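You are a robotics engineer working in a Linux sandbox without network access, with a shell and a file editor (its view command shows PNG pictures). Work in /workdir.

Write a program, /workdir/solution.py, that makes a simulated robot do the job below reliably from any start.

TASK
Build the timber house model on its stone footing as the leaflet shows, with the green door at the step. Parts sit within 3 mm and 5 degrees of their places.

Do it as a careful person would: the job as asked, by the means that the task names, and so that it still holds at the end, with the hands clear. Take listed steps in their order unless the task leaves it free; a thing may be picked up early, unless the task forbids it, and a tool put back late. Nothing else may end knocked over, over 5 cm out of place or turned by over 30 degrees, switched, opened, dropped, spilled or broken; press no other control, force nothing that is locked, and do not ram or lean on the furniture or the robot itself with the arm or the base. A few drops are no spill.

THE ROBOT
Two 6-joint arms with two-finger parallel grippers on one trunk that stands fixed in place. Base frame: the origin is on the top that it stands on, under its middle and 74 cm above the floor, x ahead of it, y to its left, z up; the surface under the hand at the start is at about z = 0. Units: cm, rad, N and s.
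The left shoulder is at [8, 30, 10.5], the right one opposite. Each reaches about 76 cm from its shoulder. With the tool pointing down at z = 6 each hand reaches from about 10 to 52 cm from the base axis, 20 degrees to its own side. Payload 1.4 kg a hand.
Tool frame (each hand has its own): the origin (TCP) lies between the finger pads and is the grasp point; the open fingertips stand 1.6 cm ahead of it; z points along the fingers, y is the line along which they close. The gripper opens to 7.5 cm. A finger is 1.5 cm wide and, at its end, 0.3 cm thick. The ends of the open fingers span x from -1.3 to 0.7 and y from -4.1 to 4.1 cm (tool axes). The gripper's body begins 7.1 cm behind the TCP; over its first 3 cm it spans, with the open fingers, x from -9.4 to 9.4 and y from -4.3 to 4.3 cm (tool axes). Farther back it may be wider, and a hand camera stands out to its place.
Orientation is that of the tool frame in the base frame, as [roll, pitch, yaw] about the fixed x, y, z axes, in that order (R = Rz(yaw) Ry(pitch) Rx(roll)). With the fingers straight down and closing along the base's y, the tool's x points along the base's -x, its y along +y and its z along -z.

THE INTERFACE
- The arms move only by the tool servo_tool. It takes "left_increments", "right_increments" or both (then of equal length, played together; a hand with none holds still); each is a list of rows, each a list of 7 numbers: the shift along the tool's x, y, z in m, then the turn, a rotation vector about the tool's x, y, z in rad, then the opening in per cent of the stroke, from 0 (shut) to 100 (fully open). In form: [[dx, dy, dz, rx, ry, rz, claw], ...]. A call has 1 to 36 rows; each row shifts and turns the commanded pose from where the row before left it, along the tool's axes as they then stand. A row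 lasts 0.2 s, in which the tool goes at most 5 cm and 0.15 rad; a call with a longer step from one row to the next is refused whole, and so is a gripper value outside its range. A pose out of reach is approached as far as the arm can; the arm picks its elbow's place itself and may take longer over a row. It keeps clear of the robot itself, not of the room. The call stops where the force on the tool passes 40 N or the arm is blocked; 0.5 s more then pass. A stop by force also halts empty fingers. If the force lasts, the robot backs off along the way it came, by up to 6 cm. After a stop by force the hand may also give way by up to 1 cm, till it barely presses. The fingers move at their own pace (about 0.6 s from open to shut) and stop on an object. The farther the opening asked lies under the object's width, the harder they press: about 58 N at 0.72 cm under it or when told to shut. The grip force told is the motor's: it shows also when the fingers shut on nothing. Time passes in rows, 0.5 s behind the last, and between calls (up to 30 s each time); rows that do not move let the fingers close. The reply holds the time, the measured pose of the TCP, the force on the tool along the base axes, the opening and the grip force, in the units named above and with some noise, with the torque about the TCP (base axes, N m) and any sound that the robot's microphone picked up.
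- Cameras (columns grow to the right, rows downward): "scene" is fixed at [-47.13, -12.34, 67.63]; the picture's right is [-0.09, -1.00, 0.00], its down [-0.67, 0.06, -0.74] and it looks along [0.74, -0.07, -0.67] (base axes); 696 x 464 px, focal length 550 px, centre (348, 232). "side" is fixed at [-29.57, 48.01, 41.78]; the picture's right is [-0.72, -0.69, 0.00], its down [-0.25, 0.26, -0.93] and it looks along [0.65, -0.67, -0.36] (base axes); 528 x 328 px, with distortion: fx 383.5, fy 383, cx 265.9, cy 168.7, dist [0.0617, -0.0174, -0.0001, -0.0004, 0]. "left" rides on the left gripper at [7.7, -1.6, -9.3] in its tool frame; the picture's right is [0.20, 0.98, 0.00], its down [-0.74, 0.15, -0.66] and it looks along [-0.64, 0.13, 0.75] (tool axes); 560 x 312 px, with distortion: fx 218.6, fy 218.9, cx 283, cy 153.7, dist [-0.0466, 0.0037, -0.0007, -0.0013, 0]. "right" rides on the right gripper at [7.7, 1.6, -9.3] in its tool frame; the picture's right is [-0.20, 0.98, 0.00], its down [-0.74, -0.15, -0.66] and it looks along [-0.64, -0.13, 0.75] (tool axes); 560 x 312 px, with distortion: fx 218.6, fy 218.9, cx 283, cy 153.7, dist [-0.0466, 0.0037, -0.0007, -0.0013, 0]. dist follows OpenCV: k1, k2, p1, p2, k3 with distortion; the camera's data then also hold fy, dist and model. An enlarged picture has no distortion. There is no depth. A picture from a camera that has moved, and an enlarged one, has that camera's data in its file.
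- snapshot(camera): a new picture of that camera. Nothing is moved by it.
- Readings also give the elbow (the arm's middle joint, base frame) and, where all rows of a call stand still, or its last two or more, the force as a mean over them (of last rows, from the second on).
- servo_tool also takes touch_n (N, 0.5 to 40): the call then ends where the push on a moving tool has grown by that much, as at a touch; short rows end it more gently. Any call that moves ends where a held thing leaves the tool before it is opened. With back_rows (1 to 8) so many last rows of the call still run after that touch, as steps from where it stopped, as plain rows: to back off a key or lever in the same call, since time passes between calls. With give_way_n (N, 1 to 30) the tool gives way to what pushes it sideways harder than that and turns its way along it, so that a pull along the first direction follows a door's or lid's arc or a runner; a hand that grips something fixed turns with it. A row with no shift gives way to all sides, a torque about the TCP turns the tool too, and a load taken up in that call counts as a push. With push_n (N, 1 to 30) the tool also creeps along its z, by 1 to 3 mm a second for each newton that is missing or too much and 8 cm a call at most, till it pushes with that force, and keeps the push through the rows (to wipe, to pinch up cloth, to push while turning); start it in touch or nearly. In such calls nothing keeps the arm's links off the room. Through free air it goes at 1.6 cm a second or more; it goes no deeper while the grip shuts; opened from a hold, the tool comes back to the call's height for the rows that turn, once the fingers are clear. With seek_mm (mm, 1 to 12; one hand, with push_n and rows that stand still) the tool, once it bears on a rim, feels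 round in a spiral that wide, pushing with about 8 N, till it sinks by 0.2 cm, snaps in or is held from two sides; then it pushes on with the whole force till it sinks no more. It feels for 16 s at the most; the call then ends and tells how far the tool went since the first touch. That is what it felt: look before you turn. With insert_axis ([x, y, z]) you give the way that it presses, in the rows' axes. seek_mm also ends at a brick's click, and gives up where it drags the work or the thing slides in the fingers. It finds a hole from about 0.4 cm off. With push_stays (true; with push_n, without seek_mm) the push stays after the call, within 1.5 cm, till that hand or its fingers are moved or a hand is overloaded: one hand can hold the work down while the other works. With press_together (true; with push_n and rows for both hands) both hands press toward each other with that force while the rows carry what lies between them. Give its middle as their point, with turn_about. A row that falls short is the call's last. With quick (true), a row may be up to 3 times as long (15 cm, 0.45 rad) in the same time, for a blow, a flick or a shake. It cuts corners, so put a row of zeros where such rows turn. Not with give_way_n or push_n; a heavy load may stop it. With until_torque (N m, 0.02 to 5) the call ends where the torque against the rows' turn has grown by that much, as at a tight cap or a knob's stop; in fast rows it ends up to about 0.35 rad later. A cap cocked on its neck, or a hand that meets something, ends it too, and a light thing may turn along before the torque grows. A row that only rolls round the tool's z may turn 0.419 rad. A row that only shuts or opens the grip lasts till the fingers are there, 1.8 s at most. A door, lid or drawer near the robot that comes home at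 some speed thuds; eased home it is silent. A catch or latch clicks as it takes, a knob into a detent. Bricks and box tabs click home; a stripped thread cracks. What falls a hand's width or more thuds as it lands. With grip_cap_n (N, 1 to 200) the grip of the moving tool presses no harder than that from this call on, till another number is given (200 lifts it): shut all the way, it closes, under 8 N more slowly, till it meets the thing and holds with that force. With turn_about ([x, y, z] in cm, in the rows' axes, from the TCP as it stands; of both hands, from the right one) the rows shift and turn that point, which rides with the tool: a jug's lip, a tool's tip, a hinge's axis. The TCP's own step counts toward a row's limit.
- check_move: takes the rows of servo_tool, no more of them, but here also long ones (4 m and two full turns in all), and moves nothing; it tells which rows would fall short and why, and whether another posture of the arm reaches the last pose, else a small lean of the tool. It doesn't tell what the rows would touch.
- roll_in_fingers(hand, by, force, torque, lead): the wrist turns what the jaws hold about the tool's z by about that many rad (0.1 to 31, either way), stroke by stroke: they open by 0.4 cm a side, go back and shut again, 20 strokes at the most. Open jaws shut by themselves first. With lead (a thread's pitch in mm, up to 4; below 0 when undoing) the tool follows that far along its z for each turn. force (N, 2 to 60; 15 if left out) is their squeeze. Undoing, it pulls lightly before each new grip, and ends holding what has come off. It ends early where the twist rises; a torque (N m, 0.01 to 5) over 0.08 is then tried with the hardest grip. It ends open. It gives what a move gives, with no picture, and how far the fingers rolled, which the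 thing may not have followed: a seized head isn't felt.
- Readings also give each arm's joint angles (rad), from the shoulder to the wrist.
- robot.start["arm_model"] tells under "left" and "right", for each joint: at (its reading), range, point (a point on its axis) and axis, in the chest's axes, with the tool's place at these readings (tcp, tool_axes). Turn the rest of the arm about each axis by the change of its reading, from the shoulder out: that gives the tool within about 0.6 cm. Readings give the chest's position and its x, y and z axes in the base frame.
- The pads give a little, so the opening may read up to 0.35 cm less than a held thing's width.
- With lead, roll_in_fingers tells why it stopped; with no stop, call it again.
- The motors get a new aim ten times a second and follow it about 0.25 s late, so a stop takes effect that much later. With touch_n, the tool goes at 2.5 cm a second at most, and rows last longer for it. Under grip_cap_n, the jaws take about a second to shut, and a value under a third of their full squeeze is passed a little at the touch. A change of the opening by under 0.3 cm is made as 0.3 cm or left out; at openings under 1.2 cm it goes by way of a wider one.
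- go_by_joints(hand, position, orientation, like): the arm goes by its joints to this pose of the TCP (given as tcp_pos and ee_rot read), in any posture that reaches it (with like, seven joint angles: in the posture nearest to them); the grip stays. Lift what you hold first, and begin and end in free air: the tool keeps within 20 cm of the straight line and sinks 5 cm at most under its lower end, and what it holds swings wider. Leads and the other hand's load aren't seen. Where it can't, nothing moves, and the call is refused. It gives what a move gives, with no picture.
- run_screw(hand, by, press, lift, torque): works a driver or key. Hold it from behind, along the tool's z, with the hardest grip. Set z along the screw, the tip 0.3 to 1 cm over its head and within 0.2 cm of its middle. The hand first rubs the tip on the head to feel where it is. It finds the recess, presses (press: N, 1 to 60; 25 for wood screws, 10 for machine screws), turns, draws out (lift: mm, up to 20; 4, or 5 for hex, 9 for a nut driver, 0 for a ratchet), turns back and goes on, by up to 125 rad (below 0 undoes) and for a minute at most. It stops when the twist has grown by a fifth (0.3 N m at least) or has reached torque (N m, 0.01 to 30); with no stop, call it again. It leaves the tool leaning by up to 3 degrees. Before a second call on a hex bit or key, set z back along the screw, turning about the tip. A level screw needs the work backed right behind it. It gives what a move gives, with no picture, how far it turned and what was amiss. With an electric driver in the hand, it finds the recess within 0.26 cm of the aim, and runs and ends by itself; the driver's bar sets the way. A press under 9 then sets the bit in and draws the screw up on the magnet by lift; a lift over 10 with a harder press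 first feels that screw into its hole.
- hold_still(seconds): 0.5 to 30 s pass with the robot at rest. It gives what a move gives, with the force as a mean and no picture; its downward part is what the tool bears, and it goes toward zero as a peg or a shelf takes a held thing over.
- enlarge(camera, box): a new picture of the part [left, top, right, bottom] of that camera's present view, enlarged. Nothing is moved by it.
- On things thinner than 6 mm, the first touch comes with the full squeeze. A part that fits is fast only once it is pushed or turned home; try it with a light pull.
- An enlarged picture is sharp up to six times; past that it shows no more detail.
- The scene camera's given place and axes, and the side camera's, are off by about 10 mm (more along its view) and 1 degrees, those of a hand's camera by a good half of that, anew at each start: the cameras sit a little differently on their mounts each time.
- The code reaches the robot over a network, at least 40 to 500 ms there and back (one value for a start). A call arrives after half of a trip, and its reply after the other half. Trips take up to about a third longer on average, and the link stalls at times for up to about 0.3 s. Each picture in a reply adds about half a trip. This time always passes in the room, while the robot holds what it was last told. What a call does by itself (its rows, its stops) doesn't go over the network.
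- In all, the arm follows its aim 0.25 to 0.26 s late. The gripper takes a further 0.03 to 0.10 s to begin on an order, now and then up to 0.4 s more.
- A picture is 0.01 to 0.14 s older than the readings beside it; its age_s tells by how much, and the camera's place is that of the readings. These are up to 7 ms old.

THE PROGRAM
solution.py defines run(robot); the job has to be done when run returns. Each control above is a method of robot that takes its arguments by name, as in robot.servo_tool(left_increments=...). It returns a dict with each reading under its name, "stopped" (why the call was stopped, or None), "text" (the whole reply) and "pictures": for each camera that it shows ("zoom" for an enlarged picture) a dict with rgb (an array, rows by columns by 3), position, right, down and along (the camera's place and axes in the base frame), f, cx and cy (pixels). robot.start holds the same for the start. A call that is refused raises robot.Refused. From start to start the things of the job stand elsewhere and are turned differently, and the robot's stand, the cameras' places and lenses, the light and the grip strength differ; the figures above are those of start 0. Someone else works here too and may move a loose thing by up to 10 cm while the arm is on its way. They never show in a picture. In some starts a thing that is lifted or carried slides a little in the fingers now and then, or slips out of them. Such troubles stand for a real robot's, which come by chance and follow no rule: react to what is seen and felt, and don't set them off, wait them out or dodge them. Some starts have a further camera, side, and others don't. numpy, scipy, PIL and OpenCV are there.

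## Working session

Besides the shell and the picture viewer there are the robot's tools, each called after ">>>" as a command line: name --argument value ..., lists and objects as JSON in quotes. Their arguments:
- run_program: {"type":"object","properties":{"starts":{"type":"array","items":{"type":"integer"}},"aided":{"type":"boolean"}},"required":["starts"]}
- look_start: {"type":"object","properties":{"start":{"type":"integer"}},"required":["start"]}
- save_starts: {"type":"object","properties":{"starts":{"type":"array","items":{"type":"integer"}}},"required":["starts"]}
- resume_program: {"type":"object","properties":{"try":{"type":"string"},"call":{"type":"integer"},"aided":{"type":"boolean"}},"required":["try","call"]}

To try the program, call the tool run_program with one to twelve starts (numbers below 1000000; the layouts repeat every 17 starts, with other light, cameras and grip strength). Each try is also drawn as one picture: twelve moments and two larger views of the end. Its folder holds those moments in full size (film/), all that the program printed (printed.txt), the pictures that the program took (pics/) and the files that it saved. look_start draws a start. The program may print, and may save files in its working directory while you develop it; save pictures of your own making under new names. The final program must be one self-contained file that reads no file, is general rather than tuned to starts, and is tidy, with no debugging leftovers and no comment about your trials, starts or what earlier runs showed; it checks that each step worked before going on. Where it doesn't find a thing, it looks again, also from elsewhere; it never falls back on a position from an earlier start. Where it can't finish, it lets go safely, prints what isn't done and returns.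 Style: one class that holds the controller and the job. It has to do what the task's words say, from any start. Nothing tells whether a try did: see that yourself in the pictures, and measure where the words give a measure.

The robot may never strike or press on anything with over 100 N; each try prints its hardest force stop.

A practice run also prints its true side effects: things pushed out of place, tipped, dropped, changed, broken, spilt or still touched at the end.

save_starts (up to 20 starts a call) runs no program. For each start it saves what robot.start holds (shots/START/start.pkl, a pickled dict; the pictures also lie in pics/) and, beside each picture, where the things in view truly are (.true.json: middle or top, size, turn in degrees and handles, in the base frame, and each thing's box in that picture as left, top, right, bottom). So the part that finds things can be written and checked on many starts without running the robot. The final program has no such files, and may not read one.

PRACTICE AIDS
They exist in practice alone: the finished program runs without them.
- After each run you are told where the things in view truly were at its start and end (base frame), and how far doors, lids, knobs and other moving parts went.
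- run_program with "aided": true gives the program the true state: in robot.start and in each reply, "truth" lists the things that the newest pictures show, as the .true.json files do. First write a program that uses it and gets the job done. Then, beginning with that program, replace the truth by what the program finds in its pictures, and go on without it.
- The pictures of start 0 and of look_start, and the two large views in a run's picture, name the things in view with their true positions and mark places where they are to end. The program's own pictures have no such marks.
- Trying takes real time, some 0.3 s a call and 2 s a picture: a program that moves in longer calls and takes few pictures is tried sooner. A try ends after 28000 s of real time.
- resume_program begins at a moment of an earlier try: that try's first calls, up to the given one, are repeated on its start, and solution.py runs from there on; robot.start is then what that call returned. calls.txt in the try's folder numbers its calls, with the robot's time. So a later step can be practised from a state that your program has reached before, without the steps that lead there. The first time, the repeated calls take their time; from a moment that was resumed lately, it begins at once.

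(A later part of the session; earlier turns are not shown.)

```bash
cd /workdir && cat src/a_math.py src/b_pic.py
```

```text
"""Build the timber house model with two arms and their cameras.

The parts are known solids. A Kalman filter fits their edges to the pictures and so
estimates both where they are and how far the arms' readings are off. Each part is
looked at, picked with a grasp that also suits its place, lined up by eye, lowered
and checked. Units: cm, rad, N.
"""
import contextlib
import itertools
from types import SimpleNamespace as Record

import cv2
import numpy as np
from scipy.linalg import block_diag
from scipy.ndimage import distance_transform_edt, gaussian_filter1d, maximum_filter, maximum_filter1d
from scipy.sparse.csgraph import dijkstra
from scipy.spatial import ConvexHull
from scipy.spatial.distance import cdist
from scipy.spatial.transform import Rotation

DEG = np.pi / 180
UP = np.array([0.0, 0.0, 1.0])


# ---------------------------------------------------------------- rigid motions

def turn(axis, angle):
    angle = np.asarray(angle, float)
    pose = np.zeros(angle.shape + (4, 4)) + np.eye(4)
    i, j = (axis + 1) % 3, (axis + 2) % 3
    pose[..., i, i] = pose[..., j, j] = np.cos(angle)
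    pose[..., j, i], pose[..., i, j] = np.sin(angle), -np.sin(angle)
    return pose


def shift(x=0.0, y=0.0, z=0.0):
    offset = np.stack(np.broadcast_arrays(x, y, z), -1)
    pose = np.zeros(offset.shape[:-1] + (4, 4)) + np.eye(4)
    pose[..., :3, 3] = offset
    return pose


def frame(axes, origin=(0, 0, 0)):
    """The pose whose x, y and z axes lie nearest to the three given ones."""
    left, _, right = np.linalg.svd(np.transpose(axes))
    pose = shift(*origin)
    pose[:3, :3] = left @ right
    return pose


def inv(pose):
    return np.linalg.inv(pose)


def apply(pose, points):
    return points @ np.swapaxes(pose[..., :3, :3], -1, -2) + pose[..., None, :3, 3]


def from_twist(twist):
    pose = shift(*twist[:3])
    pose[:3, :3] = Rotation.from_rotvec(twist[3:]).as_matrix()
    return pose


def to_twist(pose):
    return np.r_[pose[:3, 3], Rotation.from_matrix(pose[:3, :3]).as_rotvec()]


def angle_of(pose):
    return np.arccos(np.clip((np.trace(pose, axis1=-2, axis2=-1) - 2) / 2, -1, 1))


def nudged(pose, twist):
    """The pose moved by a twist that is given along the base's axes, about the pose's origin."""
    return shift(*pose[:3, 3]) @ from_twist(twist) @ shift(*-pose[:3, 3]) @ pose


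def adjoint(pose):
    """Takes a small twist in the pose's own axes to the base frame."""
    rotation = pose[:3, :3]
    lever = np.cross(pose[:3, 3], rotation.T).T
    return np.block([[rotation, lever], [np.zeros((3, 3)), rotation]])


def along(ways, lengths):
    """Shifts by these lengths along these ways."""
    return shift(*np.moveaxis(np.asarray(lengths)[..., None] * ways, -1, 0))


def unit(vectors):
    return vectors / np.maximum(np.linalg.norm(vectors, axis=-1, keepdims=True), 1e-9)


# ---------------------------------------------------------------- the robot

JOINT_AXES = (2, 1, 1, 1, 0, 2)
JOINT_OFFSETS = shift(np.array([0, 2, 0, -6, 0, 0]), 0, np.array([0, 0, 26.4, 24.5, 7.4, 0]))
TCP = shift(4.4, 0, 16.62)
LOWER = np.array([-2.583, -1.536, 0.035, -1.536, -1.536, -2.059])
UPPER = np.array([2.583, 2.059, 3.054, 1.536, 1.536, 2.059])
FRICTION = np.array([0.006, 0.010, 0.012, 0.005, 0.010, 0.010])  # how far a joint trails its aim
LEAD = np.array([0.0035, 0.010, 0.0055, 0.005, 0.005, 0.0045])  # by how much its aim must lead a moving joint
LEAD_BIAS = np.array([0, -0.003, 0.0045, -0.004, 0, 0])
SIDEWAYS = np.array([True, False, False, False, True, True])    # the joints that rest in a plumb move
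LINK_MASSES = np.array([0, 1.47, 0.98, 0.47, 0.4, 0.7])
LINK_CENTRES = np.array([[0, 0, 0], [0, 0, 13], [-5, 0, 12], [0, 0, 5], [0, 0, 2], [0.5, 0, 6]])
LEVERS = np.array([40, 40, 35, 22, 18, 10])                     # how far the hand moves for a joint's turn
PARKED = np.array([0, -0.35, 1.3, 1.45, 0, 0])
MARGIN = 2.0                                                    # kept around the arm on its way
OVERHANG = 16                                                   # how far the hands go beyond the things
STROKE = 7.5
EMPTY = 0.25                                                    # fingers this close hold nothing
ROW_UNITS = np.array([100, 100, 100, 1, 1, 1])

# What the filter learns of an arm, six numbers each: (expected value, spread).
ARM_ERRORS = (
    ([0, 0.005, 0, 0, 0, 0], [0.015, 0.025, 0.025, 0.045, 0.045, 0.045]),        # joint zeros
    ([0, 0.0012, 0.0004, 0.006, 0.013, 0], [1e-4, 1e-3, 1e-3, 6e-3, 0.01, 1e-4]),  # sag per N m
    ([0.45, 0.07, 0.05, 0.1, 0.08, 0.14], [0.15, 0.06, 0.06, 0.1, 0.08, 0.1]),  # play per lag
    ([0] * 6, [0.001, 0.001, 0.0012, 0.0015, 0.0015, 0.0015]),                  # the rest
    ([0, 0, 0, 0, -0.012, 0], [0.9, 0.5, 0.35, 0.009, 0.013, 0.002]),           # shoulder's place
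    ([0] * 6, [0.45, 0.45, 0.9, 0.01, 0.01, 0.01]),                             # camera's mount
)

# The robot's bulk as balls (x, y, z, radius), link by link.
LINK_BALLS = (
    [(0, 0, -6, 3.9), (2, 0, 0, 3.7)],
    [(0, 0, z, 3.8) for z in (5, 9, 13, 17, 21)] + [(0, 0, 26.4, 5)],
    [(-4, 0, 3, 4.8), (-6, 0, 24.5, 4.5)] + [(-6, 0, z, 3.7) for z in (7, 11, 15, 19)],
    [(-3.5, 0, 2, 3.8), (-5, 0, 7.4, 4.2)],
    [(0, 0, 0, 4)],
)
HAND_BALLS = ([(x, y, -7.5, 1.7) for x in (-8.4, -5.8, -3.2, -0.6) for y in (-3.4, -1.1, 1.1, 3.4)]
              + [(-4.4, 0, z, 3.4) for z in (-11, -14)] + [(-8.4, 0, -9.8, 1.8)]
              + [(x, 0, -11.8, 1.3) for x in (0, 2, 4, 6)])
FINGER_ROWS = ((1.3, -0.9, 0.3), (0.7, -1.5, 0.36), (0, -2.2, 0.46), (-0.8, -3, 0.6),  # z, far x, radius
               (-1.8, -4, 0.8), (-3, -5.4, 1), (-4.5, -8, 1.3), (-6, -9.6, 1.5))
FINGER_BALLS = np.array([(x, r, z, r) for z, far, r in FINGER_ROWS
                         for x in np.linspace(0.7 - r, far + r, 2 + int((0.7 - far - 2 * r) / (1.3 * r)))])
STAND_BALLS = np.array([(0, 0, 2, 5), (0, 0, 8, 4), (-13, 0, 65, 7.5)]  # the mast and the arms' feet
                       + [(max(-0.38 * (z - 8), -15), 0, z, 2.7) for z in range(12, 61, 3)]
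                       + [(x, y0 + y, -0.8, 2.3) for x in (4, 8) for y0 in (-30, 30) for y in (-8.5, -6, 6, 8.5)])


def link_poses(angles):
    """The six links in the shoulder's frame; the angles may come in any array of sixes."""
    poses, pose = [], np.eye(4)
    for k, axis in enumerate(JOINT_AXES):
        pose = pose @ JOINT_OFFSETS[k] @ turn(axis, angles[..., k])
        poses.append(pose)
    return np.stack(poses, -3)


def forward(angles):
    return link_poses(angles)[..., 5, :, :] @ TCP


def inverse(pose):
    """Joint angles for tool poses in the shoulder's frame; nan where out of reach."""
    upper, fore, bend = 26.4, np.hypot(24.5, 6), np.arctan2(6, 24.5)
    wrist = (pose @ inv(TCP))[..., :3, 3]
    pan = np.arctan2(wrist[..., 1], wrist[..., 0])
    rest = turn(2, -pan) @ pose
    pitch = np.arctan2(rest[..., 0, 2], rest[..., 2, 2]) % (2 * np.pi)
    out = np.hypot(wrist[..., 0], wrist[..., 1]) - 2 - 7.4 * np.sin(pitch)
    up = wrist[..., 2] - 7.4 * np.cos(pitch)
    cosine = (out ** 2 + up ** 2 - upper ** 2 - fore ** 2) / (2 * upper * fore)
    elbow = np.arccos(np.where(np.abs(cosine) < 1, cosine, np.nan))
    lean = np.arctan2(out, up) - np.arctan2(fore * np.sin(elbow), upper + fore * cosine)
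    return np.stack([pan, lean, elbow + bend, pitch - lean - elbow - bend,
                     -np.arcsin(np.clip(rest[..., 1, 2], -1, 1)),
                     np.arctan2(rest[..., 1, 0], rest[..., 1, 1])], -1)


def joint_room(angles):
    """How far the angles are from joint limits and from a straight or locked arm."""
    room = np.minimum(angles - LOWER, UPPER - angles) - [0, 0, 0.45, 0, 0.2, 0]
    wrist = link_poses(angles)[..., 4, :2, 3]
    off_axis = (wrist[..., 0] * np.cos(angles[..., 0]) + wrist[..., 1] * np.sin(angles[..., 0]) - 9) / 20
    return np.nan_to_num(np.minimum(room.min(-1), off_axis), nan=-1)


def efforts(path):
    """How many rows each step along a path of joint angles takes at an even pace."""
    poses = forward(path)
    steps = inv(poses[:-1]) @ poses[1:]
    return np.maximum(np.linalg.norm(steps[:, :3, 3], axis=1) / 3.6, angle_of(steps) / 0.12)


def gravity_torques(angles):
    poses = link_poses(angles)
    centres = apply(poses, LINK_CENTRES[:, None])[..., 0, :]
    torques = []
    for k, axis in enumerate(JOINT_AXES):
        lever = LINK_MASSES[k:] @ (centres[..., k:, :] - poses[..., k, None, :3, 3])
        torques.append((np.cross(lever, [0, 0, -0.0981]) * poses[..., k, :3, axis]).sum(-1))
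    return np.stack(torques, -1)


# ---------------------------------------------------------------- the parts

CREAM, BLACK, PINE, BROWN, RED, WHITE, GREEN, GREY = range(8)
PAINTS = (  # hue, least and most brightness, tolerance
    ((1, 0.92, 0.785), 18, 250, 0.035), ((1, 0.97, 0.97), 0, 48, 0.12),
    ((1, 0.77, 0.48), 18, 255, 0.06), ((1, 0.58, 0.32), 6, 190, 0.06),
    ((1, 0.25, 0.22), 6, 190, 0.13), ((1, 0.93, 0.86), 12, 255, 0.1),
    ((0.35, 1, 0.5), 12, 160, 0.15), ((1, 1, 1), 28, 255, 0.04))


def box(x0, x1, y0, y1, z0, z1):
    return np.array(list(itertools.product((x0, x1), (y0, y1), (z0, z1))), float)


def block(half_x, half_y, z0, z1, x=0.0):
    return box(x - half_x, x + half_x, -half_y, half_y, z0, z1)


def prism(axis, start, end, outline):
    return np.array([np.insert(np.array(p, float), axis, t) for p in outline for t in (start, end)])


def rod(x, *rings):
    return np.array([(x + r * np.cos(a), r * np.sin(a), z) for z, r in rings
                     for a in np.arange(12) * np.pi / 6])


def footing_solids():
    solids = [(block(4.97, 8, 0.8, 2), CREAM)]
    for side in (-1, 1):
        span = (0, 6 * side - 1.03, 6 * side + 1.03)
        solids.append((box(7.03 * side, 10 * side, -8, 8, 0.8, 2), CREAM))
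        solids.append((prism(*span, [(s * y, z) for s in (-1, 1)
                                     for y, z in ((2.96, 0.8), (2.96, 1.86), (2.85, 2))]), CREAM))
        solids += [(prism(*span, [(8 * s, 0.8), (8 * s, 2), (5.15 * s, 2), (5.04 * s, 1.86),
                                  (5.04 * s, 0.8)]), CREAM) for s in (-1, 1)]
    return solids + [(block(10, 8, 0, 0.8), BLACK), (box(-1.78, 1.78, -7.38, -5.82, 2, 2.5), PINE)]


def post_solids():
    lip = [(-1, 0), (-0.355, 0), (-0.355, 7.65), (-0.5, 7.8), (-1, 7.8)]
    corner = np.vstack([box(0.355, 1, 0.355, 1, 0, 7.65), box(0.5, 1, 0.5, 1, 7.8, 7.8)[::2]])
    shaft = [box(-1, 0.5, -1, 0.5, 0, 7.8), prism(0, 0.5, 1, lip), prism(1, 0.5, 1, lip), corner]
    return [(np.vstack([np.maximum(solid, [-1, -1, 0.15]), solid[solid[:, 2] == 0].clip(-0.85, 0.85)]), BROWN)
            for solid in shaft] + [(rod(0, (7.8, 0.355), (9.45, 0.355), (9.8, 0.2)), PINE)]


def wall_solids(half_length, *windows):
    return [(block(half_length, 0.3, 0, 6.5), RED)] + [(block(1.12, 0.305, 2.44, 5.09, x), GREY) for x in windows]


def gable_solids():
    return [(block(1, 5.8, 0, 1.2), BROWN), (block(0.4, 0.65, 1.2, 3.45), RED)] + [
        (prism(0, -0.4, 0.4, [(0.65 * s, 1.2), (5.8 * s, 1.2), (0.8 * s, 4.7), (0.65 * s, 4.55)]), RED)
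        for s in (-1, 1)]


def roof_solids():
    return [(block(8.6, 0.9, 5, 6.4), BLACK)] + [
        (prism(0, -8.6, 8.6, [(7.17 * s, 0), (7.18 * s, 0.62), (0.9 * s, 5), (0.6 * s, 4.53)]), BLACK)
        for s in (-1, 1)]


def rack_solids():
    cuts = [-9.85] + [y + 0.38 * s for y in SLOTS for s in (-1, 1)] + [9.85]
    return [(block(4.48, 9.85, 0, 0.6), PINE)] + [
        (box(-4.48, 4.48, a, b, 0.6, 2.2), PINE) for a, b in zip(cuts[::2], cuts[1::2])]


SLOTS = (-8.25, -2.75, 2.75, 8.25)
SOLIDS = {  # each thing as convex solids with their paints; the origin is the middle of its foot
    "footing": footing_solids(),
    "post": post_solids(),
    "end wall": wall_solids(3.425, 0),
    "window wall": wall_solids(5.425, -2.2, 2.2),
    "door wall": wall_solids(5.425, -3.2, 3.2) + [(block(1.41, 0.305, 0.01, 5.33), GREY),
                                                  (block(1.1, 0.31, 0.02, 5.04), GREEN)],
    "plate": [(block(7.6, 0.985, 0, 1), PINE)] + [(rod(x, (-0.005, 0.425), (1.005, 0.425)), BLACK)
                                                  for x in (-6, 6)],
    "gable": gable_solids(),
    "ridge beam": [(block(7.8, 0.6, 0.62, 2), PINE), (block(5.55, 0.6, 0, 0.62), PINE),
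                   (block(0.4, 0.4, 2, 5.2), PINE)],
    "roof": roof_solids(),
    "chimney": [(block(1.1, 1.1, 0, 3), WHITE), (block(0.46, 0.46, -0.005, 3.005), BLACK)],
    "rack": rack_solids(),
    "full rack": rack_solids() + [(box(-3.425, 3.425, y - 0.3, y + 0.3, 0.6, 7.1), RED) for y in SLOTS],
    "leaflet": [(prism(0, -21, 21, [(-9.65, 0), (-9.3, 0), (6, 26.5), (5.65, 26.5)]), WHITE),
                (block(21, 9.65, 0, 0.3), WHITE)]
    + [(prism(0, x - 0.15, x + 0.15, [(-9.2, 0.3), (9.65, 0.3), (1, 18)]), WHITE) for x in (-10.7, 10.7)],
}


def depths(shape, points):
    """For each point and solid: how far outside of it the point lies (at least)."""
    return np.maximum.reduceat(points @ shape.planes[:, :3].T + shape.planes[:, 3], shape.first, axis=-1)


def make_shape(kind):
    """The faces of a thing, and points along its edges."""
    planes, paints, points, ways, lengths = [], [], [], [], []
    for corners, paint in SOLIDS[kind]:
        faces = np.unique(ConvexHull(corners).equations.round(6), axis=0)
        planes.append(faces)
        paints += [paint] * len(faces)
        on_face = np.abs(corners @ faces[:, :3].T + faces[:, 3]) < 1e-4
        for i, j in itertools.combinations(range(len(corners)), 2):
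            if (on_face[i] & on_face[j]).sum() >= 2:
                edge = corners[j] - corners[i]
                count = int(np.clip(round(np.linalg.norm(edge) / 0.25), 1, 60))
                points += list(corners[i] + np.outer(np.arange(count) + 0.5, edge / count))
                ways += [unit(edge)] * count
                lengths += [np.linalg.norm(edge)] * count
    corners = np.vstack([c for c, _ in SOLIDS[kind]])
    sizes = [len(p) for p in planes]
    shape = Record(planes=np.vstack(planes), first=np.cumsum([0] + sizes[:-1]), paints=np.array(paints),
                   solid=np.repeat(np.arange(len(sizes)), sizes), corners=corners,
                   solids=SOLIDS[kind], low=corners.min(0), high=corners.max(0))
    shape.middle, shape.radius = (shape.low + shape.high) / 2, np.linalg.norm(shape.high - shape.low) / 2

    # Keep only edges that show: not those buried, or where two solids of one paint lie flush.
    points, ways, lengths = np.array(points), np.array(ways), np.array(lengths)
    across = unit(np.cross(ways, [0.31, 0.52, 0.79]))
    around = np.arange(24)[:, None, None] * np.pi / 12
    depth = depths(shape, points + 0.003 * (across * np.cos(around) + np.cross(ways, across) * np.sin(around)))
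    inside, paint = depth.min(-1) < 0, shape.paints[shape.first][depth.argmin(-1)]
    mixed = np.where(inside, paint, -1).max(0) > np.where(inside, paint, 99).min(0)
    shows = np.flatnonzero((inside.sum(0) < 24) & ((inside.sum(0) != 12) | mixed))
< truncated lines 327-416 >
...= np.flatnonzero(((flat - middle) ** 2).sum(1) < (shape.radius + limit) ** 2)
        local = apply(inv(pose), flat[near])
        rough = np.linalg.norm(np.maximum(np.abs(local - shape.middle) - shape.high + shape.middle, 0), axis=1)
        close = rough < least[near]
        fine = depths(shape, local[close]).min(-1)
        near = near[close]
        least[near] = np.minimum(least[near], np.where(fine > 0, np.maximum(fine, rough[close]), fine))
    return least.reshape(points.shape[:-1])


# ---------------------------------------------------------------- the job

STEPS = [(kind, shift(x, y, z) @ turn(2, yaw * DEG)) for kind, x, y, z, yaw in (  # in the footing's frame
    ("post", -6, 4, 0.8, 270), ("post", 6, 4, 0.8, 180), ("post", -6, -4, 0.8, 0), ("post", 6, -4, 0.8, 90),
    ("window wall", 0, 4, 2, 0), ("end wall", -6, 0, 2, 90), ("end wall", 6, 0, 2, 90),
    ("door wall", 0, -4, 2, 0), ("plate", 0, 4, 8.6, 0), ("plate", 0, -4, 8.6, 0),
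    ("gable", -6, 0, 9.6, 0), ("gable", 6, 0, 9.6, 0), ("ridge beam", 0, 0, 12.4, 0),
    ("roof", 0, 0, 9.8, 0), ("chimney", 0, 0, 16.2, 0))]
TIP = np.array([-0.3, 0, 1.3])  # the middle of the fingertips
ACROSS_X, ACROSS_Y, ACROSS_Z = turn(2, np.pi / 2), np.eye(4), turn(0, np.pi / 2)


def make_part(symmetry, passes, enters, grips, makeshifts=()):
    """How a part is handled.

    It looks the same so many times in a turn. Coming down to its place, it passes the top of what is
    around it at one height and enters its fit at another. Each grip gives a frame whose y is the line
    along which the fingers close, the width there, places for the fingertips, the best first, and skews
    that closing the fingers will undo. Makeshift grips only serve to pick up a part that has fallen over.
    """
    grasps = []
    for number, (closing, width, places, *skews) in enumerate([*grips, *makeshifts]):
        for place, skew, flip, tilt in itertools.product(places, (0, *skews), (0, 180), np.arange(48) * 7.5 * DEG):
            corner = 0.55 * abs(np.sin(tilt)) * (1 if np.cos(tilt) < 0.2 else -1)
            pose = shift(*place) @ closing @ shift(z=corner) @ turn(2, (flip + skew) * DEG) @ turn(1, tilt)
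            drawback = 0.08 * np.linalg.norm(np.subtract(place, places[0])) + 0.1 * abs(skew)
            grasps.append((pose @ shift(*-TIP), closing[:3, 1], width, drawback, number < len(grips) and not skew))
    poses, normals, widths, drawbacks, firm = map(np.array, zip(*grasps))
    return Record(turns=turn(2, np.arange(symmetry) * 2 * np.pi / symmetry), passes=passes, enters=enters,
                  grasps=poses, normals=normals, widths=widths, drawbacks=drawbacks, firm=firm)


def way_out(tools, slant):
    """The ways by which tools leave their grasps: up across the closing line, and by the slant to the tool's back."""
    closing, back = tools[..., :3, 1], -tools[..., :3, 2]
    up = unit(UP - closing * np.where(np.abs(closing[..., 2:]) > 0.1, closing[..., 2:], 0))
    return unit(up + slant * unit(back - up * (back * up).sum(-1, keepdims=True)))


def along_x(offsets, *heights, across=(0,)):
    return [(x, y, z) for z in heights for offset in offsets for x in {offset, -offset} for y in across]


def wall_part(*offsets):
    return make_part(2, 8.6, 6.6, [(ACROSS_Y, 0.6, along_x([0, *offsets], 4.2, 2.75))],
                     [(ACROSS_Z, 6.5, along_x([0, offsets[-1]], 3.25, across=(-0.12, 0.12)))])


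PARTS = {
    "post": make_part(1, 1.2, 1.2, [(closing, 2, along_x([0], 4.8, 6)) for closing in (ACROSS_X, ACROSS_Y)]),
    "end wall": wall_part(1, 2.3),
    "window wall": wall_part(2.5),
    "door wall": wall_part(2.5),
    "plate": make_part(2, 2, 2, [(ACROSS_Y, 1.97, along_x([0, 2, 4], 0.5))], [(ACROSS_Z, 1, along_x([0, 4], 0.5))]),
    "gable": make_part(2, 1, 1, [(ACROSS_X, 0.8, [(0, y, 2.35) for y in (0, -1.2, 1.2)])],
                       [(ACROSS_X @ ACROSS_Z, 1.2,
                         [(x, y, 0.6) for y in (0, -3.5, 3.5) for x in (-0.82, 0.82)])]),
    "ridge beam": make_part(2, 1.9, 1.9, [(ACROSS_Y, 1.2, along_x([0, 2, 4], 0.8))],
                            [(ACROSS_Z, 2, along_x([2.5, 4.5], 1))]),
    "roof": make_part(2, 7.85, 2.9, [(ACROSS_Y, 1.8, along_x([0, 2.5, 5], 5.55), -15, 15)],
                      [(turn(0, 55 * DEG * side), 0.52, along_x([0, 5.5], 1.7, across=[5.15 * side]))
                       for side in (-1, 1)]),
    "chimney": make_part(4, 1.4, 1.4, [(closing, 2.2, along_x([0], 1, 1.5)) for closing in (ACROSS_X, ACROSS_Y)]),
}
LOOSE_HEIGHT = 11  # no loose part stands higher
HOVER = 1.8      # how far above its first obstacle a hand or part arrives
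LEEWAY = 1.8     # how much wider than a part the fingers open
GRIP_FORCE = 35
TOUCH_FORCE = 14  # ends a move down
SLANTS = (0, 1.7)  # how far aside a hand may set out, for each cm above a grasp
DETOUR = 12  # what a change of grasp costs, against the ease of grasps


# ---------------------------------------------------------------- pictures

def paint_table(sheen=0):
    """How well each colour, in steps of four, fits each paint under so much white sheen (below zero: shade)."""
    colours = np.stack(np.meshgrid(*[np.arange(2, 256, 4.0) - sheen] * 3, indexing="ij"), -1).reshape(-1, 3)
    size = np.linalg.norm(colours, axis=1)
    fits = []
    for hue, least, most, tolerance in PAINTS:
        brightness = np.clip(colours @ hue / np.dot(hue, hue), least, most)
        miss = np.linalg.norm(colours - np.outer(brightness, hue), axis=1)
        fits.append(np.exp(-0.5 * (miss / (4 + tolerance * size)) ** 2))
    return np.stack(fits, -1).astype(np.float32)


PAINT_FIT = paint_table()
GLOSSY_FIT = np.max([PAINT_FIT] + [0.3 * paint_table(sheen) for sheen in (-12, 25, 50, 80)], axis=0)
PAINT_SHARE = PAINT_FIT ** 2 / (0.7 * PAINT_FIT ** 2 + 0.01 + (PAINT_FIT ** 2 @ [0.3, 0.3, 0.3, 0.3, 0.3, 0, 0, 1])[:, None])
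REACH = 24                                    # how far from an expected edge it is sought, px
OFFSETS = np.arange(-REACH, REACH + 0.1, 0.5)


def colour_index(rgb):
    level = np.clip(rgb, 0, 255).astype(np.int32) >> 2
    return (level[..., 0] << 12) + (level[..., 1] << 6) + level[..., 2]


def project(view, points):
    return view.centre + view.focal * points[..., :2] / np.maximum(points[..., 2:], 0.1)


def rays_through(view, pixels):
    return np.c_[(pixels - view.centre) / view.focal, np.ones(len(pixels))]


def in_sight(view, points, border=3):
    """Which points (camera frame) are in the picture and not behind the robot."""
    pixels = project(view, points)
    size = np.array(view.rgb.shape[1::-1])
    within = (points[..., 2] > 2) & (pixels > border).all(-1) & (pixels < size - 1 - border).all(-1)
    column, row = np.moveaxis(np.clip(pixels, 0, size - 1).astype(int), -1, 0)
    return within & (view.robot_depth[row, column] > points[..., 2])


def ball_depths(view, balls):
    """A picture of how near the balls (camera frame) come."""
    depth = np.full(view.rgb.shape[:2], 1e3, np.float32)
    for ball in balls[np.argsort(-balls[:, 2])]:
        centre, radius = ball[:3], ball[3]
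        pixel = project(view, centre)
        if centre[2] > radius + 1 and np.abs(pixel).max() < 3000:
            size = view.focal * radius * np.linalg.norm(centre) / centre[2] ** 2 + 2
            cv2.circle(depth, pixel.astype(int), int(size), float(centre[2] - radius - 1.5), -1)
    return depth


def edge_points(view, scene, wanted, coarse):
    """Points on those edges of the wanted things of a scene (camera frame) that should show clearly."""
    found = []
    for index in wanted:
        shape, pose = scene[index]
        points = apply(pose, shape.points)
        stride = int(max(1, 4 * coarse * points[:, 2].mean() / (0.25 * view.focal)))
        pick = np.arange(0, len(points), stride)
        pick = pick[in_sight(view, points[pick])]
        found.append(np.c_[points[pick], shape.ways[pick] @ pose[:3, :3].T, shape.steps[pick] * stride,
                           shape.lengths[pick], np.full(len(pick), index)])
    found = np.vstack(found)
    found = found[cast(scene, found[:, :3] / found[:, 2:3]).depth > found[:, 2] - 0.04]
    points, ways, steps, lengths = found[:, :3], found[:, 3:6], found[:, 6], found[:, 7]
    pixels = project(view, points)
    runs = (project(view, points + 0.01 * ways) - pixels) * 100
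    normals = unit(runs)[:, ::-1] * [-1, 1]
    sides = [cast(scene, rays_through(view, pixels + gap * coarse * normals)) for gap in (-2.2, -0.4, 0.4, 2.2)]

    def alike(a, b):
        smooth = ((a.normal * b.normal).sum(1) > 0.5) & (np.abs(a.depth - b.depth) < 1)
        return (a.paint == b.paint) & (smooth | (a.paint < 0))

    keep = alike(*sides[:2]) & alike(*sides[2:]) & ~alike(*sides[1:3])
    weights = np.minimum(2 * steps / np.clip(lengths, 0.8, 5),
                         np.minimum(steps * np.linalg.norm(runs, axis=1) / (8 * coarse), 0.7))
    return Record(points=points[keep], pixels=pixels[keep], normals=normals[keep], weights=weights[keep],
                  paints=np.c_[sides[1].paint, sides[2].paint][keep], thing=found[keep, 8].astype(int))


def edge_profiles(view, edges, coarse):
    """Across each edge point: how like that edge each place looks, where colours step, and if there is light."""
    image = view.rgb.astype(np.float32)
    if coarse > 1:
        image = cv2.GaussianBlur(image, (0, 0), 0.6 * coarse)
    line = edges.pixels[:, None] + coarse * OFFSETS[:, None] * edges.normals[:, None]
    colours = 0
    for aside in (-1.5, 0, 1.5):
        places = (line + aside * coarse * edges.normals[:, None, ::-1] * [1, -1]).astype(np.float32)
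        colours += cv2.remap(image, places, None, cv2.INTER_CUBIC, borderMode=cv2.BORDER_REPLICATE) / 3
    slope = 2 * np.linalg.norm(gaussian_filter1d(colours, 2, axis=1, order=1, mode="nearest"), axis=2)
    likeness = np.minimum(slope / (2.5 + 0.05 * colours.max(2)), 1) ** 2
    index = colour_index(colours)
    for side, way in ((0, -1), (1, 1)):
        own, other = edges.paints[:, side, None], edges.paints[:, 1 - side, None]
        fit = np.where(own >= 0, GLOSSY_FIT[index, own], 1 - 0.7 * PAINT_FIT[index, other] * (other != WHITE))
        beside = np.clip(np.arange(len(OFFSETS)) + way * np.array([[3], [6]]), 0, len(OFFSETS) - 1)
        likeness *= 0.1 + 0.9 * np.sqrt(fit[:, beside].max(1))
    before, after = np.roll(slope, 1, 1), np.roll(slope, -1, 1)
    peaks = (slope >= before) & (slope > after)
    peaks[:, [0, -1]] = False
    fraction = 0.5 * (before - after) / np.minimum(before - 2 * slope + after, -1e-6)
    lit = np.clip((colours[:, np.abs(OFFSETS) < 4].max((1, 2)) - 20) / 20, 0, 1)
    return likeness * peaks, OFFSETS + 0.5 * np.clip(fraction, -1, 1), lit


def best_shifts(modes, likeness, weights, random):
    """Random search for the mix of modes (px per spread) that lays the most points on their edges."""
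    rows = np.arange(len(modes))[:, None]
    mean, spread = np.zeros(modes.shape[1]), np.eye(modes.shape[1]) * 1.2
    for _ in range(9):
        tries = mean[:, None] + spread @ random.normal(size=(len(mean), 500))
        blur = np.clip(0.3 * np.sqrt(((modes @ spread) ** 2).sum(1).mean()), 0.8, 4)
        wide = gaussian_filter1d(maximum_filter1d(likeness, int(2 * blur) * 2 + 1, axis=1), 2 * blur, axis=1)
        column = np.clip((modes @ tries + REACH) * 2 + 0.5, 0, len(OFFSETS) - 1).astype(int)
        best = tries[:, np.argsort(0.5 * (tries ** 2).sum(0) - 2 * weights @ wide[rows, column])[:30]]
        mean = best.mean(1)
        spread = np.linalg.cholesky(0.7 * np.atleast_2d(np.cov(best)) + 0.2 * spread @ spread.T)
    return mean


def paint_evidence(view, paint, scene):
    """For each pixel, how likely it shows this paint and whether it counts: it doesn't on the known scene."""
    grey = (PAINT_FIT[colour_index(view.rgb), GREY] > 0.5) & (view.rgb.min(-1) > 60) & (view.robot_depth > 900)
    table = np.median(np.vstack([view.rgb[grey], [120] * 3]), axis=0)
    index = colour_index(view.rgb * (table.mean() / table))
    if paint == WHITE:  # white is told from the grey table by its brightness alone
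        brighter = np.log(view.rgb.mean(-1) / table.mean() + 0.01)
        share = np.sqrt(PAINT_FIT[index, GREY]) * np.clip(0.3 + 1.5 * brighter, 0, 1)
        share = cv2.morphologyEx(share, cv2.MORPH_CLOSE, np.ones((15, 15)))  # print and holes count as white
    else:
        share = PAINT_SHARE[index, paint]
    evidence = np.dstack([share, np.ones_like(share)]).astype(np.float32)
    for shape, pose in scene:
        for corners, _ in shape.solids:
            corners = apply(pose, corners)
            if corners[:, 2].min() > 1:
                cv2.fillConvexPoly(evidence, cv2.convexHull(project(view, corners).round().astype(np.int32)), (0, 0))
    return evidence


def unexplained(view, scene, paints):
    """At half size: how near the known things and the robot come, and for each paint what they leave of it.

    That is how likely each pixel shows the paint, or nan where a known thing may show it.
    """
    rows, columns = np.indices(view.rgb.shape[:2])[:, ::2, ::2]
    known = cast(scene, rays_through(view, np.c_[columns.ravel(), rows.ravel()]))
    shares = np.zeros((len(PAINTS), *rows.shape), np.float32)
    for paint in paints:
        same = maximum_filter(known.paint.reshape(rows.shape) == paint, 3)
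        shares[paint] = np.where(same, np.nan, cv2.blur(paint_evidence(view, paint, [])[..., 0], (3, 3))[::2, ::2])
    return np.minimum(known.depth.reshape(rows.shape), view.robot_depth[::2, ::2]), shares


def level_cuts(scene, cell):
    """Level cuts through things as (height, paint, kernel): positive in that paint, negative around it."""
    solids = [(apply(pose, corners), paint) for shape, pose in scene for corners, paint in shape.solids]
    radius = max(np.linalg.norm(corners[:, :2], axis=1).max() for corners, _ in solids)
    size = 2 * int((radius + 2) / cell) + 1
    y, x = (np.mgrid[:3 * size, :3 * size].reshape(2, -1) - 1.5 * size + 0.5) * cell / 3
    top = cast([(shape, shift(z=-900) @ pose) for shape, pose in scene], np.c_[x, y, np.full(len(x), -900)] / 900)
    cuts, contrast = [], 0.75 if radius > 20 else 1
    for paint in set(top.paint) - {-1, GREY}:
        heights = np.hstack([corners[:, 2] for corners, own in solids if own == paint])
        for height in np.linspace(heights.max() - 0.3, heights.min() + 0.3, min(1 + int(np.ptp(heights) / 2.2), 4)):
            area = ((top.paint == paint) & (top.depth < 900 - height)).reshape(size, 3, size, 3).mean((1, 3))
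            if area.any():
                around = maximum_filter(area > 0, 2 * int(1.5 / cell) + 3) & ~maximum_filter(area > 0.4, 3)
                weight = min(np.sqrt(area.sum()) * cell, 6)
                cuts.append((height, paint, weight * (area / area.sum() - contrast * around / around.sum())))
    total = sum(kernel.clip(0).sum() for _, _, kernel in cuts)
    return [(height, paint, (kernel / total).astype(np.float32)) for height, paint, kernel in cuts]
```

```bash
cd /workdir && sed -n 322,420p src/a_math.py
```

```text
    around = np.arange(24)[:, None, None] * np.pi / 12
    depth = depths(shape, points + 0.003 * (across * np.cos(around) + np.cross(ways, across) * np.sin(around)))
    inside, paint = depth.min(-1) < 0, shape.paints[shape.first][depth.argmin(-1)]
    mixed = np.where(inside, paint, -1).max(0) > np.where(inside, paint, 99).min(0)
    shows = np.flatnonzero((inside.sum(0) < 24) & ((inside.sum(0) != 12) | mixed))
    shows = shows[np.sort(np.unique((points[shows] * 20).round(), axis=0, return_index=True)[1])]
    if kind == "leaflet":  # its foot is lost in its shadow
        shows = shows[points[shows, 2] > 0.5]
    shape.points, shape.ways, shape.lengths = points[shows], ways[shows], lengths[shows]
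    shape.steps = shape.lengths / np.clip((shape.lengths / 0.25).round(), 1, 60)
    shape.skin = shape.points[np.unique((shape.points / 1.2).round(), axis=0, return_index=True)[1]]
    if kind == "footing":  # the sockets' walls lie in deep shade
        upright = np.abs(shape.planes[:, 2]) < 0.1
        shape.paints[upright & (np.abs(shape.planes[:, 3]) < 7.5) & (shape.paints == CREAM)] = BLACK
    return shape


def surface_samples(shape, count, random):
    """Points strewn evenly over a thing, with their normals and paints."""
    hulls = [(ConvexHull(corners), paint) for corners, paint in shape.solids]
    triangles = np.vstack([hull.points[hull.simplices] for hull, _ in hulls])
    faces = np.vstack([np.c_[hull.equations[:, :3], [paint] * hull.nsimplex] for hull, paint in hulls])
    areas = np.linalg.norm(np.cross(*np.moveaxis(triangles[:, 1:] - triangles[:, :1], 1, 0)), axis=1)
    picks = random.choice(len(areas), 10 * count, p=areas / areas.sum())
    points, faces = (random.dirichlet([1, 1, 1], len(picks))[..., None] * triangles[picks]).sum(1), faces[picks]
    outer = np.flatnonzero((depths(shape, points + 0.002 * faces[:, :3]).min(-1) > 0) & (faces[:, 3] != GREY))[:count]
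    return points[outer], faces[outer, :3], faces[outer, 3].astype(int)


SHAPES = {kind: make_shape(kind) for kind in SOLIDS}
FALLEN = {"gable": [(1, 99.7)], "roof": [(0, 136.6), (1, 90), (0, 180)], "footing": [], "leaflet": [],
          "rack": [], "full rack": []}
LEVEL_AXES = np.array([np.eye(4), turn(2, np.pi / 2), turn(1, np.pi / 2)])  # turn a thing's x, y or z to lie along x


def resting(shape, turned):
    """The thing turned about its middle and laid on the table at the origin."""
    pose = turned @ shift(*-shape.middle)
    return shift(z=-apply(pose, shape.corners)[:, 2].min()) @ pose


def fallen_rests(kind):
    """The ways in which a thing can lie when it does not stand upright."""
    return [resting(SHAPES[kind], turn(axis, angle * DEG)) for axis, angle in FALLEN.get(kind, [(0, 90)])]


def lookalikes(kind, pose):
    """The pose, and others that the paints alone do not tell from it."""
    yaws = {"post": (0, 30, 60), "chimney": (0, 30, 60), "leaflet": (0, 180)}.get(kind, [0])
    if pose[2, 2] < 0.9:
        yaws = (0, 90, 180, 270) if kind == "end wall" else (0, 180)
    middle = shift(*apply(pose, SHAPES[kind].middle[None])[0])
    return [middle @ turn(2, yaw * DEG) @ inv(middle) @ pose for yaw in yaws]


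def flipped(kind, pose):
    """The poses in which a thing has much the same outline. One that is alike either way up is taken as upright."""
    quarters = np.arange(4) * np.pi / 2
    turns = {"end wall": turn(1, quarters), "window wall": turn(1, quarters[::2]), "door wall": turn(1, quarters[::2]),
             "plate": turn(0, quarters), "chimney": np.vstack([turn(0, quarters), turn(1, quarters[1::2])])}
    middle = shift(*SHAPES[kind].middle)
    poses = pose @ middle @ turns.get(kind, [np.eye(4)]) @ inv(middle)
    return [pose for pose in poses if pose[2, 2] > -0.1 or kind not in ("plate", "chimney")]


def cast(scene, rays):
    """Where rays from the origin first meet the scene, a list of (shape, pose)."""
    hit = Record(depth=np.full(len(rays), 1e3), paint=np.full(len(rays), -1), normal=np.zeros((len(rays), 3)))
    headings = unit(rays)
    for shape, pose in scene:
        middle = pose[:3, :3] @ shape.middle + pose[:3, 3]
        near = np.flatnonzero(middle @ middle - (headings @ middle) ** 2 < shape.radius ** 2)
        if not len(near):
            continue
        normals = shape.planes[:, :3] @ pose[:3, :3].T
        slope = rays[near] @ normals.T + 1e-12
        reach = (normals @ pose[:3, 3] - shape.planes[:, 3]) / slope
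        entering = np.where(slope < 0, reach, -1e9)
        enter = np.maximum.reduceat(entering, shape.first, axis=1)
        leave = np.minimum.reduceat(np.where(slope > 0, reach, 1e9), shape.first, axis=1)
        enter[(enter > leave) | (enter < 0)] = 1e9
        nearer = enter.min(1) < hit.depth[near]
        near, enter = near[nearer], enter[nearer]
        face = np.where(shape.solid == enter.argmin(1)[:, None], entering[nearer], -1e9).argmax(1)
        hit.depth[near], hit.paint[near], hit.normal[near] = enter.min(1), shape.paints[face], normals[face]
    return hit


def distance(scene, points, limit=9.0):
    """How far the points are from the scene at least, up to the limit."""
    flat = points.reshape(-1, 3)
    least = np.full(len(flat), limit)
    for shape, pose in scene:
        middle = pose[:3, :3] @ shape.middle + pose[:3, 3]
        near = np.flatnonzero(((flat - middle) ** 2).sum(1) < (shape.radius + limit) ** 2)
        local = apply(inv(pose), flat[near])
        rough = np.linalg.norm(np.maximum(np.abs(local - shape.middle) - shape.high + shape.middle, 0), axis=1)
        close = rough < least[near]
        fine = depths(shape, local[close]).min(-1)
```

```bash
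cd /workdir && cat src/c_filter.py
```

```text
# ---------------------------------------------------------------- the builder

# Spreads of a pose: x, y, z in cm, then turns about these axes.
ON_TABLE = np.array([0.5, 0.5, 0.002, 1e-4, 1e-4, 0.1])
IN_SLOT = np.array([0.4, 0.03, 0.01, 0.01, 0.001, 0.008])
IN_HAND = np.array([0.15, 0.03, 0.15, 0.012, 0.03, 0.012])
SLID = np.array([0.35, 0.04, 0.35, 0.015, 0.09, 0.015])
SET_DOWN = np.array([0.1, 0.1, 0.1, 0.015, 0.015, 0.02])
ASKEW = np.array([0.3, 0.3, 0.3, 0.07, 0.07, 0.07])
FALLING = np.array([5, 5, 2, 1, 1, 1])
NOWHERE = shift(z=-500)
STOCK = {"footing": 1, "roof": 1, "plate": 2, "ridge beam": 1, "leaflet": 1, "end wall": 2, "window wall": 1,
         "door wall": 1, "gable": 2, "post": 4, "chimney": 1}
SURE = 8  # support from the edges that leaves no doubt of a find


class HouseBuilder:
    def __init__(self, robot):
        self.robot = robot
        self.random = np.random.default_rng(0)
        self.cov = np.zeros((0, 0))
        self.things = []
        self.troubles = 0  # since the last move that went well
        self.attempts = []  # the arm and the tool's pose of each move that failed since a part was last put in
        self.stances = []  # those of earlier views that are still in use
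        self.arms = [self.make_arm("left", 1), self.make_arm("right", -1)]
        self.cameras = {arm.name: arm for arm in self.arms}
        for name in sorted(set(robot.start["pictures"]) & {"scene", "side"}):
            picture = robot.start["pictures"][name]
            self.cameras[name] = Record(
                name=name, errors=np.zeros(6), at=self.add_states([1, 1, 2, 0.018, 0.018, 0.018]), lens=picture,
                mount=frame([picture[axis] for axis in ("right", "down", "along")], picture["position"]))
        self.fixed = list(self.cameras.values())[2:]
        self.take_readings(robot.start, fresh=True)
        self.headroom = -np.inf  # the hands stay this high while things are sought
        self.shyness = 0  # how much farther than usual an arm keeps from the other
        self.spread = 49  # how far from the footing the parts are sought
        self.surveyed = False
        self.unlearned = self.belief()

    def make_arm(self, name, side):
        expected, spread = np.concatenate(ARM_ERRORS, axis=1)
        mount = frame([[0.203 * side, 0.979, 0], [-0.739, 0.153 * side, -0.657], [-0.643, 0.134 * side, 0.754]],
                      (7.7, -1.6 * side, -9.3))
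        return Record(name=name, side=side, shoulder=shift(6, 30 * side, 10.5), mount=mount, errors=expected,
                      at=self.add_states(spread), lens=self.robot.start["pictures"][name], claw=100, held=None,
                      grasp=None, stance=None, leads=[], sinks=[0], way=UP)

    # ------------------------------------------------------------ what is known, and how well

    def add_states(self, spread):
        at = slice(len(self.cov), len(self.cov) + len(spread))
        self.cov = block_diag(self.cov, np.diag(np.square(spread)))
        return at

    def add_thing(self, kind, pose=NOWHERE, spread=ON_TABLE):
        thing = Record(kind=kind, shape=SHAPES[kind], at=self.add_states(spread), sure=True, step=None, spots=[],
                       stray=False, grooves=np.zeros(2))
        self.things.append(thing)
        self.attach(thing, None, pose, spread)
        return thing

    def remove(self, item):
        """Strike a thing or a kept stance from the filter."""
        self.things = [t for t in self.things if t is not item]
        self.stances = [s for s in self.stances if s is not item]
        self.cov = np.delete(np.delete(self.cov, item.at, 0), item.at, 1)
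        for later in self.things + self.stances:
            if later.at.start > item.at.start:
                later.at = slice(later.at.start - 6, later.at.stop - 6)

    def keep(self, view):
        """Keep a view for use after its arm has moved on: it gets small errors of its own."""
        view.stance = Record(**vars(view.stance), errors=np.zeros(6), at=self.add_states([0.12] * 3 + [0.003] * 3))
        self.stances.append(view.stance)
        return view

    def discard(self, views):
        for view in views:
            if view.stance:
                self.remove(view.stance)

    def attach(self, thing, parent, pose, spread):
        """From now on the thing goes with the parent: the table (None), another thing or an arm."""
        thing.parent, thing.local, thing.spread = parent, pose, spread
        thing.pivot = shift(*TIP) if hasattr(parent, "shoulder") else shift(*pose[:3, 3])
        self.cov[thing.at, :] = self.cov[:, thing.at] = 0
        self.doubt(thing, spread)

    def doubt(self, thing, spread):
        self.cov[thing.at, thing.at] += np.diag(np.square(spread))

    def belief(self):
        return (self.cov.copy(), [(c, c.errors.copy()) for c in [*self.cameras.values(), *self.stances]],
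                [(t, vars(t).copy()) for t in self.things])

    def restore(self, belief):
        self.cov = belief[0].copy()
        for camera, errors in belief[1]:
            camera.errors = errors.copy()
        for thing, fields in belief[2]:
            vars(thing).update(fields)

    def correct(self, change):
        for camera in [*self.cameras.values(), *self.stances]:
            camera.errors = camera.errors + change[camera.at]
        for thing in self.things:
            thing.local = thing.pivot @ from_twist(change[thing.at]) @ inv(thing.pivot) @ thing.local

    def take_readings(self, reply, fresh=False):
        """Note how the arms stand; fresh, where that is also what they are told to hold."""
        for arm in self.arms:
            pose = shift(*reply[arm.name + "_tcp_pos"])
            pose[:3, :3] = Rotation.from_euler("xyz", reply[arm.name + "_ee_rot"]).as_matrix()
            read = inverse(inv(arm.shoulder) @ pose)
            if fresh is True or fresh is arm:
                arm.aim, arm.command = read, forward(read)
            if arm.stance:
                self.forget(arm, np.abs(read - arm.stance.read).max() / 0.15)
            arm.stance = Record(read=read, torque=gravity_torques(read), gap=reply[arm.name + "_finger_gap"],
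                                lag=np.clip(read - arm.aim, -1.3 * FRICTION, 1.3 * FRICTION))
            arm.force = np.array(reply[arm.name + "_force"])

    def forget(self, arm, amount):
        """The small errors that follow no rule change as the arm moves."""
        rest, kept = np.arange(18, 24), np.exp(-amount)
        arm.errors[rest] *= kept
        rest += arm.at.start
        self.cov[rest, :] *= kept
        self.cov[:, rest] *= kept
        self.cov[rest, rest] += (1 - kept ** 2) * np.square(ARM_ERRORS[3][1])

    def shoulder(self, arm):
        return arm.shoulder @ from_twist(arm.errors[24:30])

    def angles(self, arm, stance=None):
        """The true joint angles."""
        stance = stance or arm.stance
        zero, sag, play, rest = arm.errors[:24].reshape(4, 6)
        return stance.read + zero + sag * stance.torque + play * stance.lag + rest

    def locate(self, item, stance=None):
        """The pose of a thing or an arm's tool, and its twist for each of the filter's numbers."""
        slopes = np.zeros((6, len(self.cov)))
        if item is None:
            return np.eye(4), slopes
        if hasattr(item, "shoulder"):
            stance, shoulder = stance or item.stance, self.shoulder(item)
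            links = shoulder @ link_poses(self.angles(item, stance))
            axes = links[range(6), :3, JOINT_AXES]
            twists = np.vstack([np.cross(links[:, :3, 3], axes).T, axes.T])
            slopes[:, item.at][:, :30] = np.hstack([twists, twists * stance.torque, twists * stance.lag, twists,
                                                    adjoint(shoulder)])
            return links[5] @ TCP, slopes
        pose, slopes = self.locate(item.parent)
        slopes[:, item.at] = adjoint(pose @ item.pivot)
        return pose @ item.local, slopes

    def pose(self, item):
        return self.locate(item)[0]

    def viewpoint(self, camera, stance=None):
        pose, slopes = self.locate(camera if hasattr(camera, "shoulder") else None, stance)
        pose = pose @ camera.mount @ from_twist(camera.errors[-6:])
        slopes[:, camera.at][:, -6:] = adjoint(pose)
        if hasattr(stance, "errors"):
            pose = pose @ from_twist(stance.errors)
            slopes[:, stance.at] = adjoint(pose)
        return pose, slopes

    def vagueness(self, slopes, point):
        """The spread along each axis of a point that moves with these slopes."""
        moves = slopes[:3] + np.cross(slopes[3:].T, point).T
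        return np.sqrt(((moves @ self.cov) * moves).sum(1))

    def held(self):
        return [arm.held for arm in self.arms if arm.held]

    def all_but(self, things):
        return [thing for thing in self.things if not any(thing is other for other in things)]

    def scene(self, without=(), seen_from=np.eye(4)):
        return [(thing.shape, inv(seen_from) @ self.pose(thing)) for thing in self.all_but(without)]

    def hand_balls(self, arm, gap):
        lens = arm.mount @ from_twist(arm.errors[-6:]) @ [0, 0, -1.2, 1]
        finger = FINGER_BALLS + [0, gap / 2, 0, 0]
        return np.vstack([finger, finger * [1, -1, 1, 1], [*lens[:3], 2.1], HAND_BALLS])

    def balls(self, arm, angles, gap):
        """Centres and radii of the balls that make up an arm, fingers first."""
        links = self.shoulder(arm) @ link_poses(angles)
        groups = [(links[..., 5, :, :] @ TCP, self.hand_balls(arm, gap))]
        groups += [(links[..., k, :, :], np.array(LINK_BALLS[k])) for k in range(4, -1, -1)]
        return (np.concatenate([apply(pose, balls[:, :3]) for pose, balls in groups], -2),
                np.concatenate([balls[:, 3] for _, balls in groups]))

    def standing_balls(self, arm):
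        return np.column_stack(self.balls(arm, self.angles(arm), arm.stance.gap))

    # ------------------------------------------------------------ seeing

    def make_view(self, camera, picture, balls=None):
        view = Record(camera=camera, stance=getattr(camera, "stance", None), rgb=picture["rgb"],
                      focal=picture["f"], centre=np.array([picture["cx"], picture["cy"]]) - 0.5)
        if balls is None:
            balls = np.vstack([STAND_BALLS] + [self.standing_balls(arm) for arm in self.arms])
        balls[:, :3] = apply(inv(self.viewpoint(camera)[0]), balls[:, :3])
        view.robot_depth = ball_depths(view, balls)
        return view

    def pixel_slopes(self, view, points, directions, owners):
        """How points (camera frame) of things move in the picture along directions, for each filter number."""
        pose, own = self.viewpoint(view.camera, view.stance)
        push = np.c_[directions, -(directions * points[:, :2]).sum(1) / points[:, 2]] * view.focal / points[:, 2:]
        push = push @ pose[:3, :3].T
        wrench = np.c_[push, np.cross(apply(pose, points), push)]
        slopes = np.zeros((len(points), len(self.cov)))
        for index in set(owners):
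            slopes[owners == index] = wrench[owners == index] @ (self.locate(self.things[index])[1] - own)
        return slopes

    def evidence(self, view, wanted, cov):
        """The edges of the wanted things in a view, at a scale that suits the doubt."""
        pose = self.viewpoint(view.camera, view.stance)[0]
        scene = self.scene(seen_from=pose)
        coarse = 1.0
        while True:
            edges = edge_points(view, scene, wanted, coarse)
            if len(edges.points) < 4:
                return None
            slopes = self.pixel_slopes(view, edges.points, edges.normals, edges.thing) / coarse
            doubt = np.percentile(np.sqrt(((slopes @ cov) * slopes).sum(1)), 90)
            if doubt < 0.4 * REACH or coarse > 1:
                break
            coarse = min(doubt / (0.35 * REACH), 4)
        likeness, places, lit = edge_profiles(view, edges, coarse)
        grounded = (apply(pose, edges.points)[:, 2] < 0.15) & (edges.paints.min(1) < 0)
        noise = 0.35 ** 2 + (0.012 * view.focal / coarse / edges.points[:, 2]) ** 2
        plain = edges.paints[:, 0] != edges.paints[:, 1]
        return Record(slopes=slopes, likeness=likeness, places=places, thing=edges.thing,
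                      weights=edges.weights * np.where(grounded, 0.3, 1), noise=noise * np.where(grounded, 4, 1),
                      telling=lit * np.where(plain, 1, 0.4), coarse=np.full(len(slopes), coarse))

    def fit(self, views, things=None):
        """Fit the things and the cameras to the views.

        Each thing is left with .shown, how much of its edges should show, and .match, the share that does.
        """
        wanted = [k for k, t in enumerate(self.things) if things is None or any(t is w for w in things)]
        for index in wanted:
            self.things[index].shown = self.things[index].match = 0.0
        prior, cov, moved = inv(self.cov), self.cov, np.zeros(len(self.cov))
        for attempt in range(5):
            found = [e for e in (self.evidence(view, wanted, cov) for view in views) if e]
            if not found:
                return
            edges = Record(**{key: np.concatenate([vars(e)[key] for e in found]) for key in vars(found[0])})
            step = self.search(edges, cov)
            rows = np.arange(len(edges.slopes))
            for gate in (2.5, 1.8, 1.3, 1.1, 1.1):
                gate = gate * np.sqrt(edges.noise + 0.88)
                misses = edges.places - (edges.slopes @ step)[:, None]
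                scores = edges.likeness * np.exp(-0.5 * (misses / gate[:, None]) ** 2)
                nearest = scores.argmax(1)
                weights = edges.weights * scores[rows, nearest] / edges.noise
                weights /= 1 + misses[rows, nearest] ** 2 / (4 * edges.noise)
                gained = edges.slopes.T @ (weights[:, None] * edges.slopes)
                step = np.linalg.solve(prior + gained,
                                       edges.slopes.T @ (weights * edges.places[rows, nearest]) - prior @ moved)
            self.correct(step)
            moved += step
            cov = inv(prior + gained / 4)
            if np.abs(edges.slopes @ step).max() < 3 and edges.coarse.max() == 1:
                break
        cov = inv(prior + gained)
        self.cov = (cov + cov.T) / 2
        hits = [np.minimum(2 * (edges.likeness * np.exp(-0.5 * ((misses - aside) / gate[:, None]) ** 2)).max(1), 1)
                for aside in (0, -10, -5, 5, 10)]
        chance = 0.8 * np.mean(hits[1:], axis=0)
        for index in wanted:
            weights = edges.weights * edges.telling * (edges.thing == index)
            thing = self.things[index]
            thing.shown = weights @ (1 - chance)
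            thing.match = weights @ (hits[0] - chance) / max(thing.shown, 1e-6)

    def search(self, edges, cov):
        """A first guess at the correction, where the doubt spans more than a pixel or so."""
        root = np.linalg.cholesky((cov + cov.T) / 2)
        pick = slice(None, None, 1 + len(edges.slopes) // 500)
        modes, weights = edges.slopes[pick] @ root, edges.weights[pick] * pick.step
        power, ways = np.linalg.eigh(modes.T @ (weights[:, None] * modes))
        ways = ways[:, power > 15][:, -14:]
        if not ways.size:
            return np.zeros(len(cov))
        return root @ ways @ best_shifts(modes @ ways, edges.likeness[pick], weights, self.random)
```

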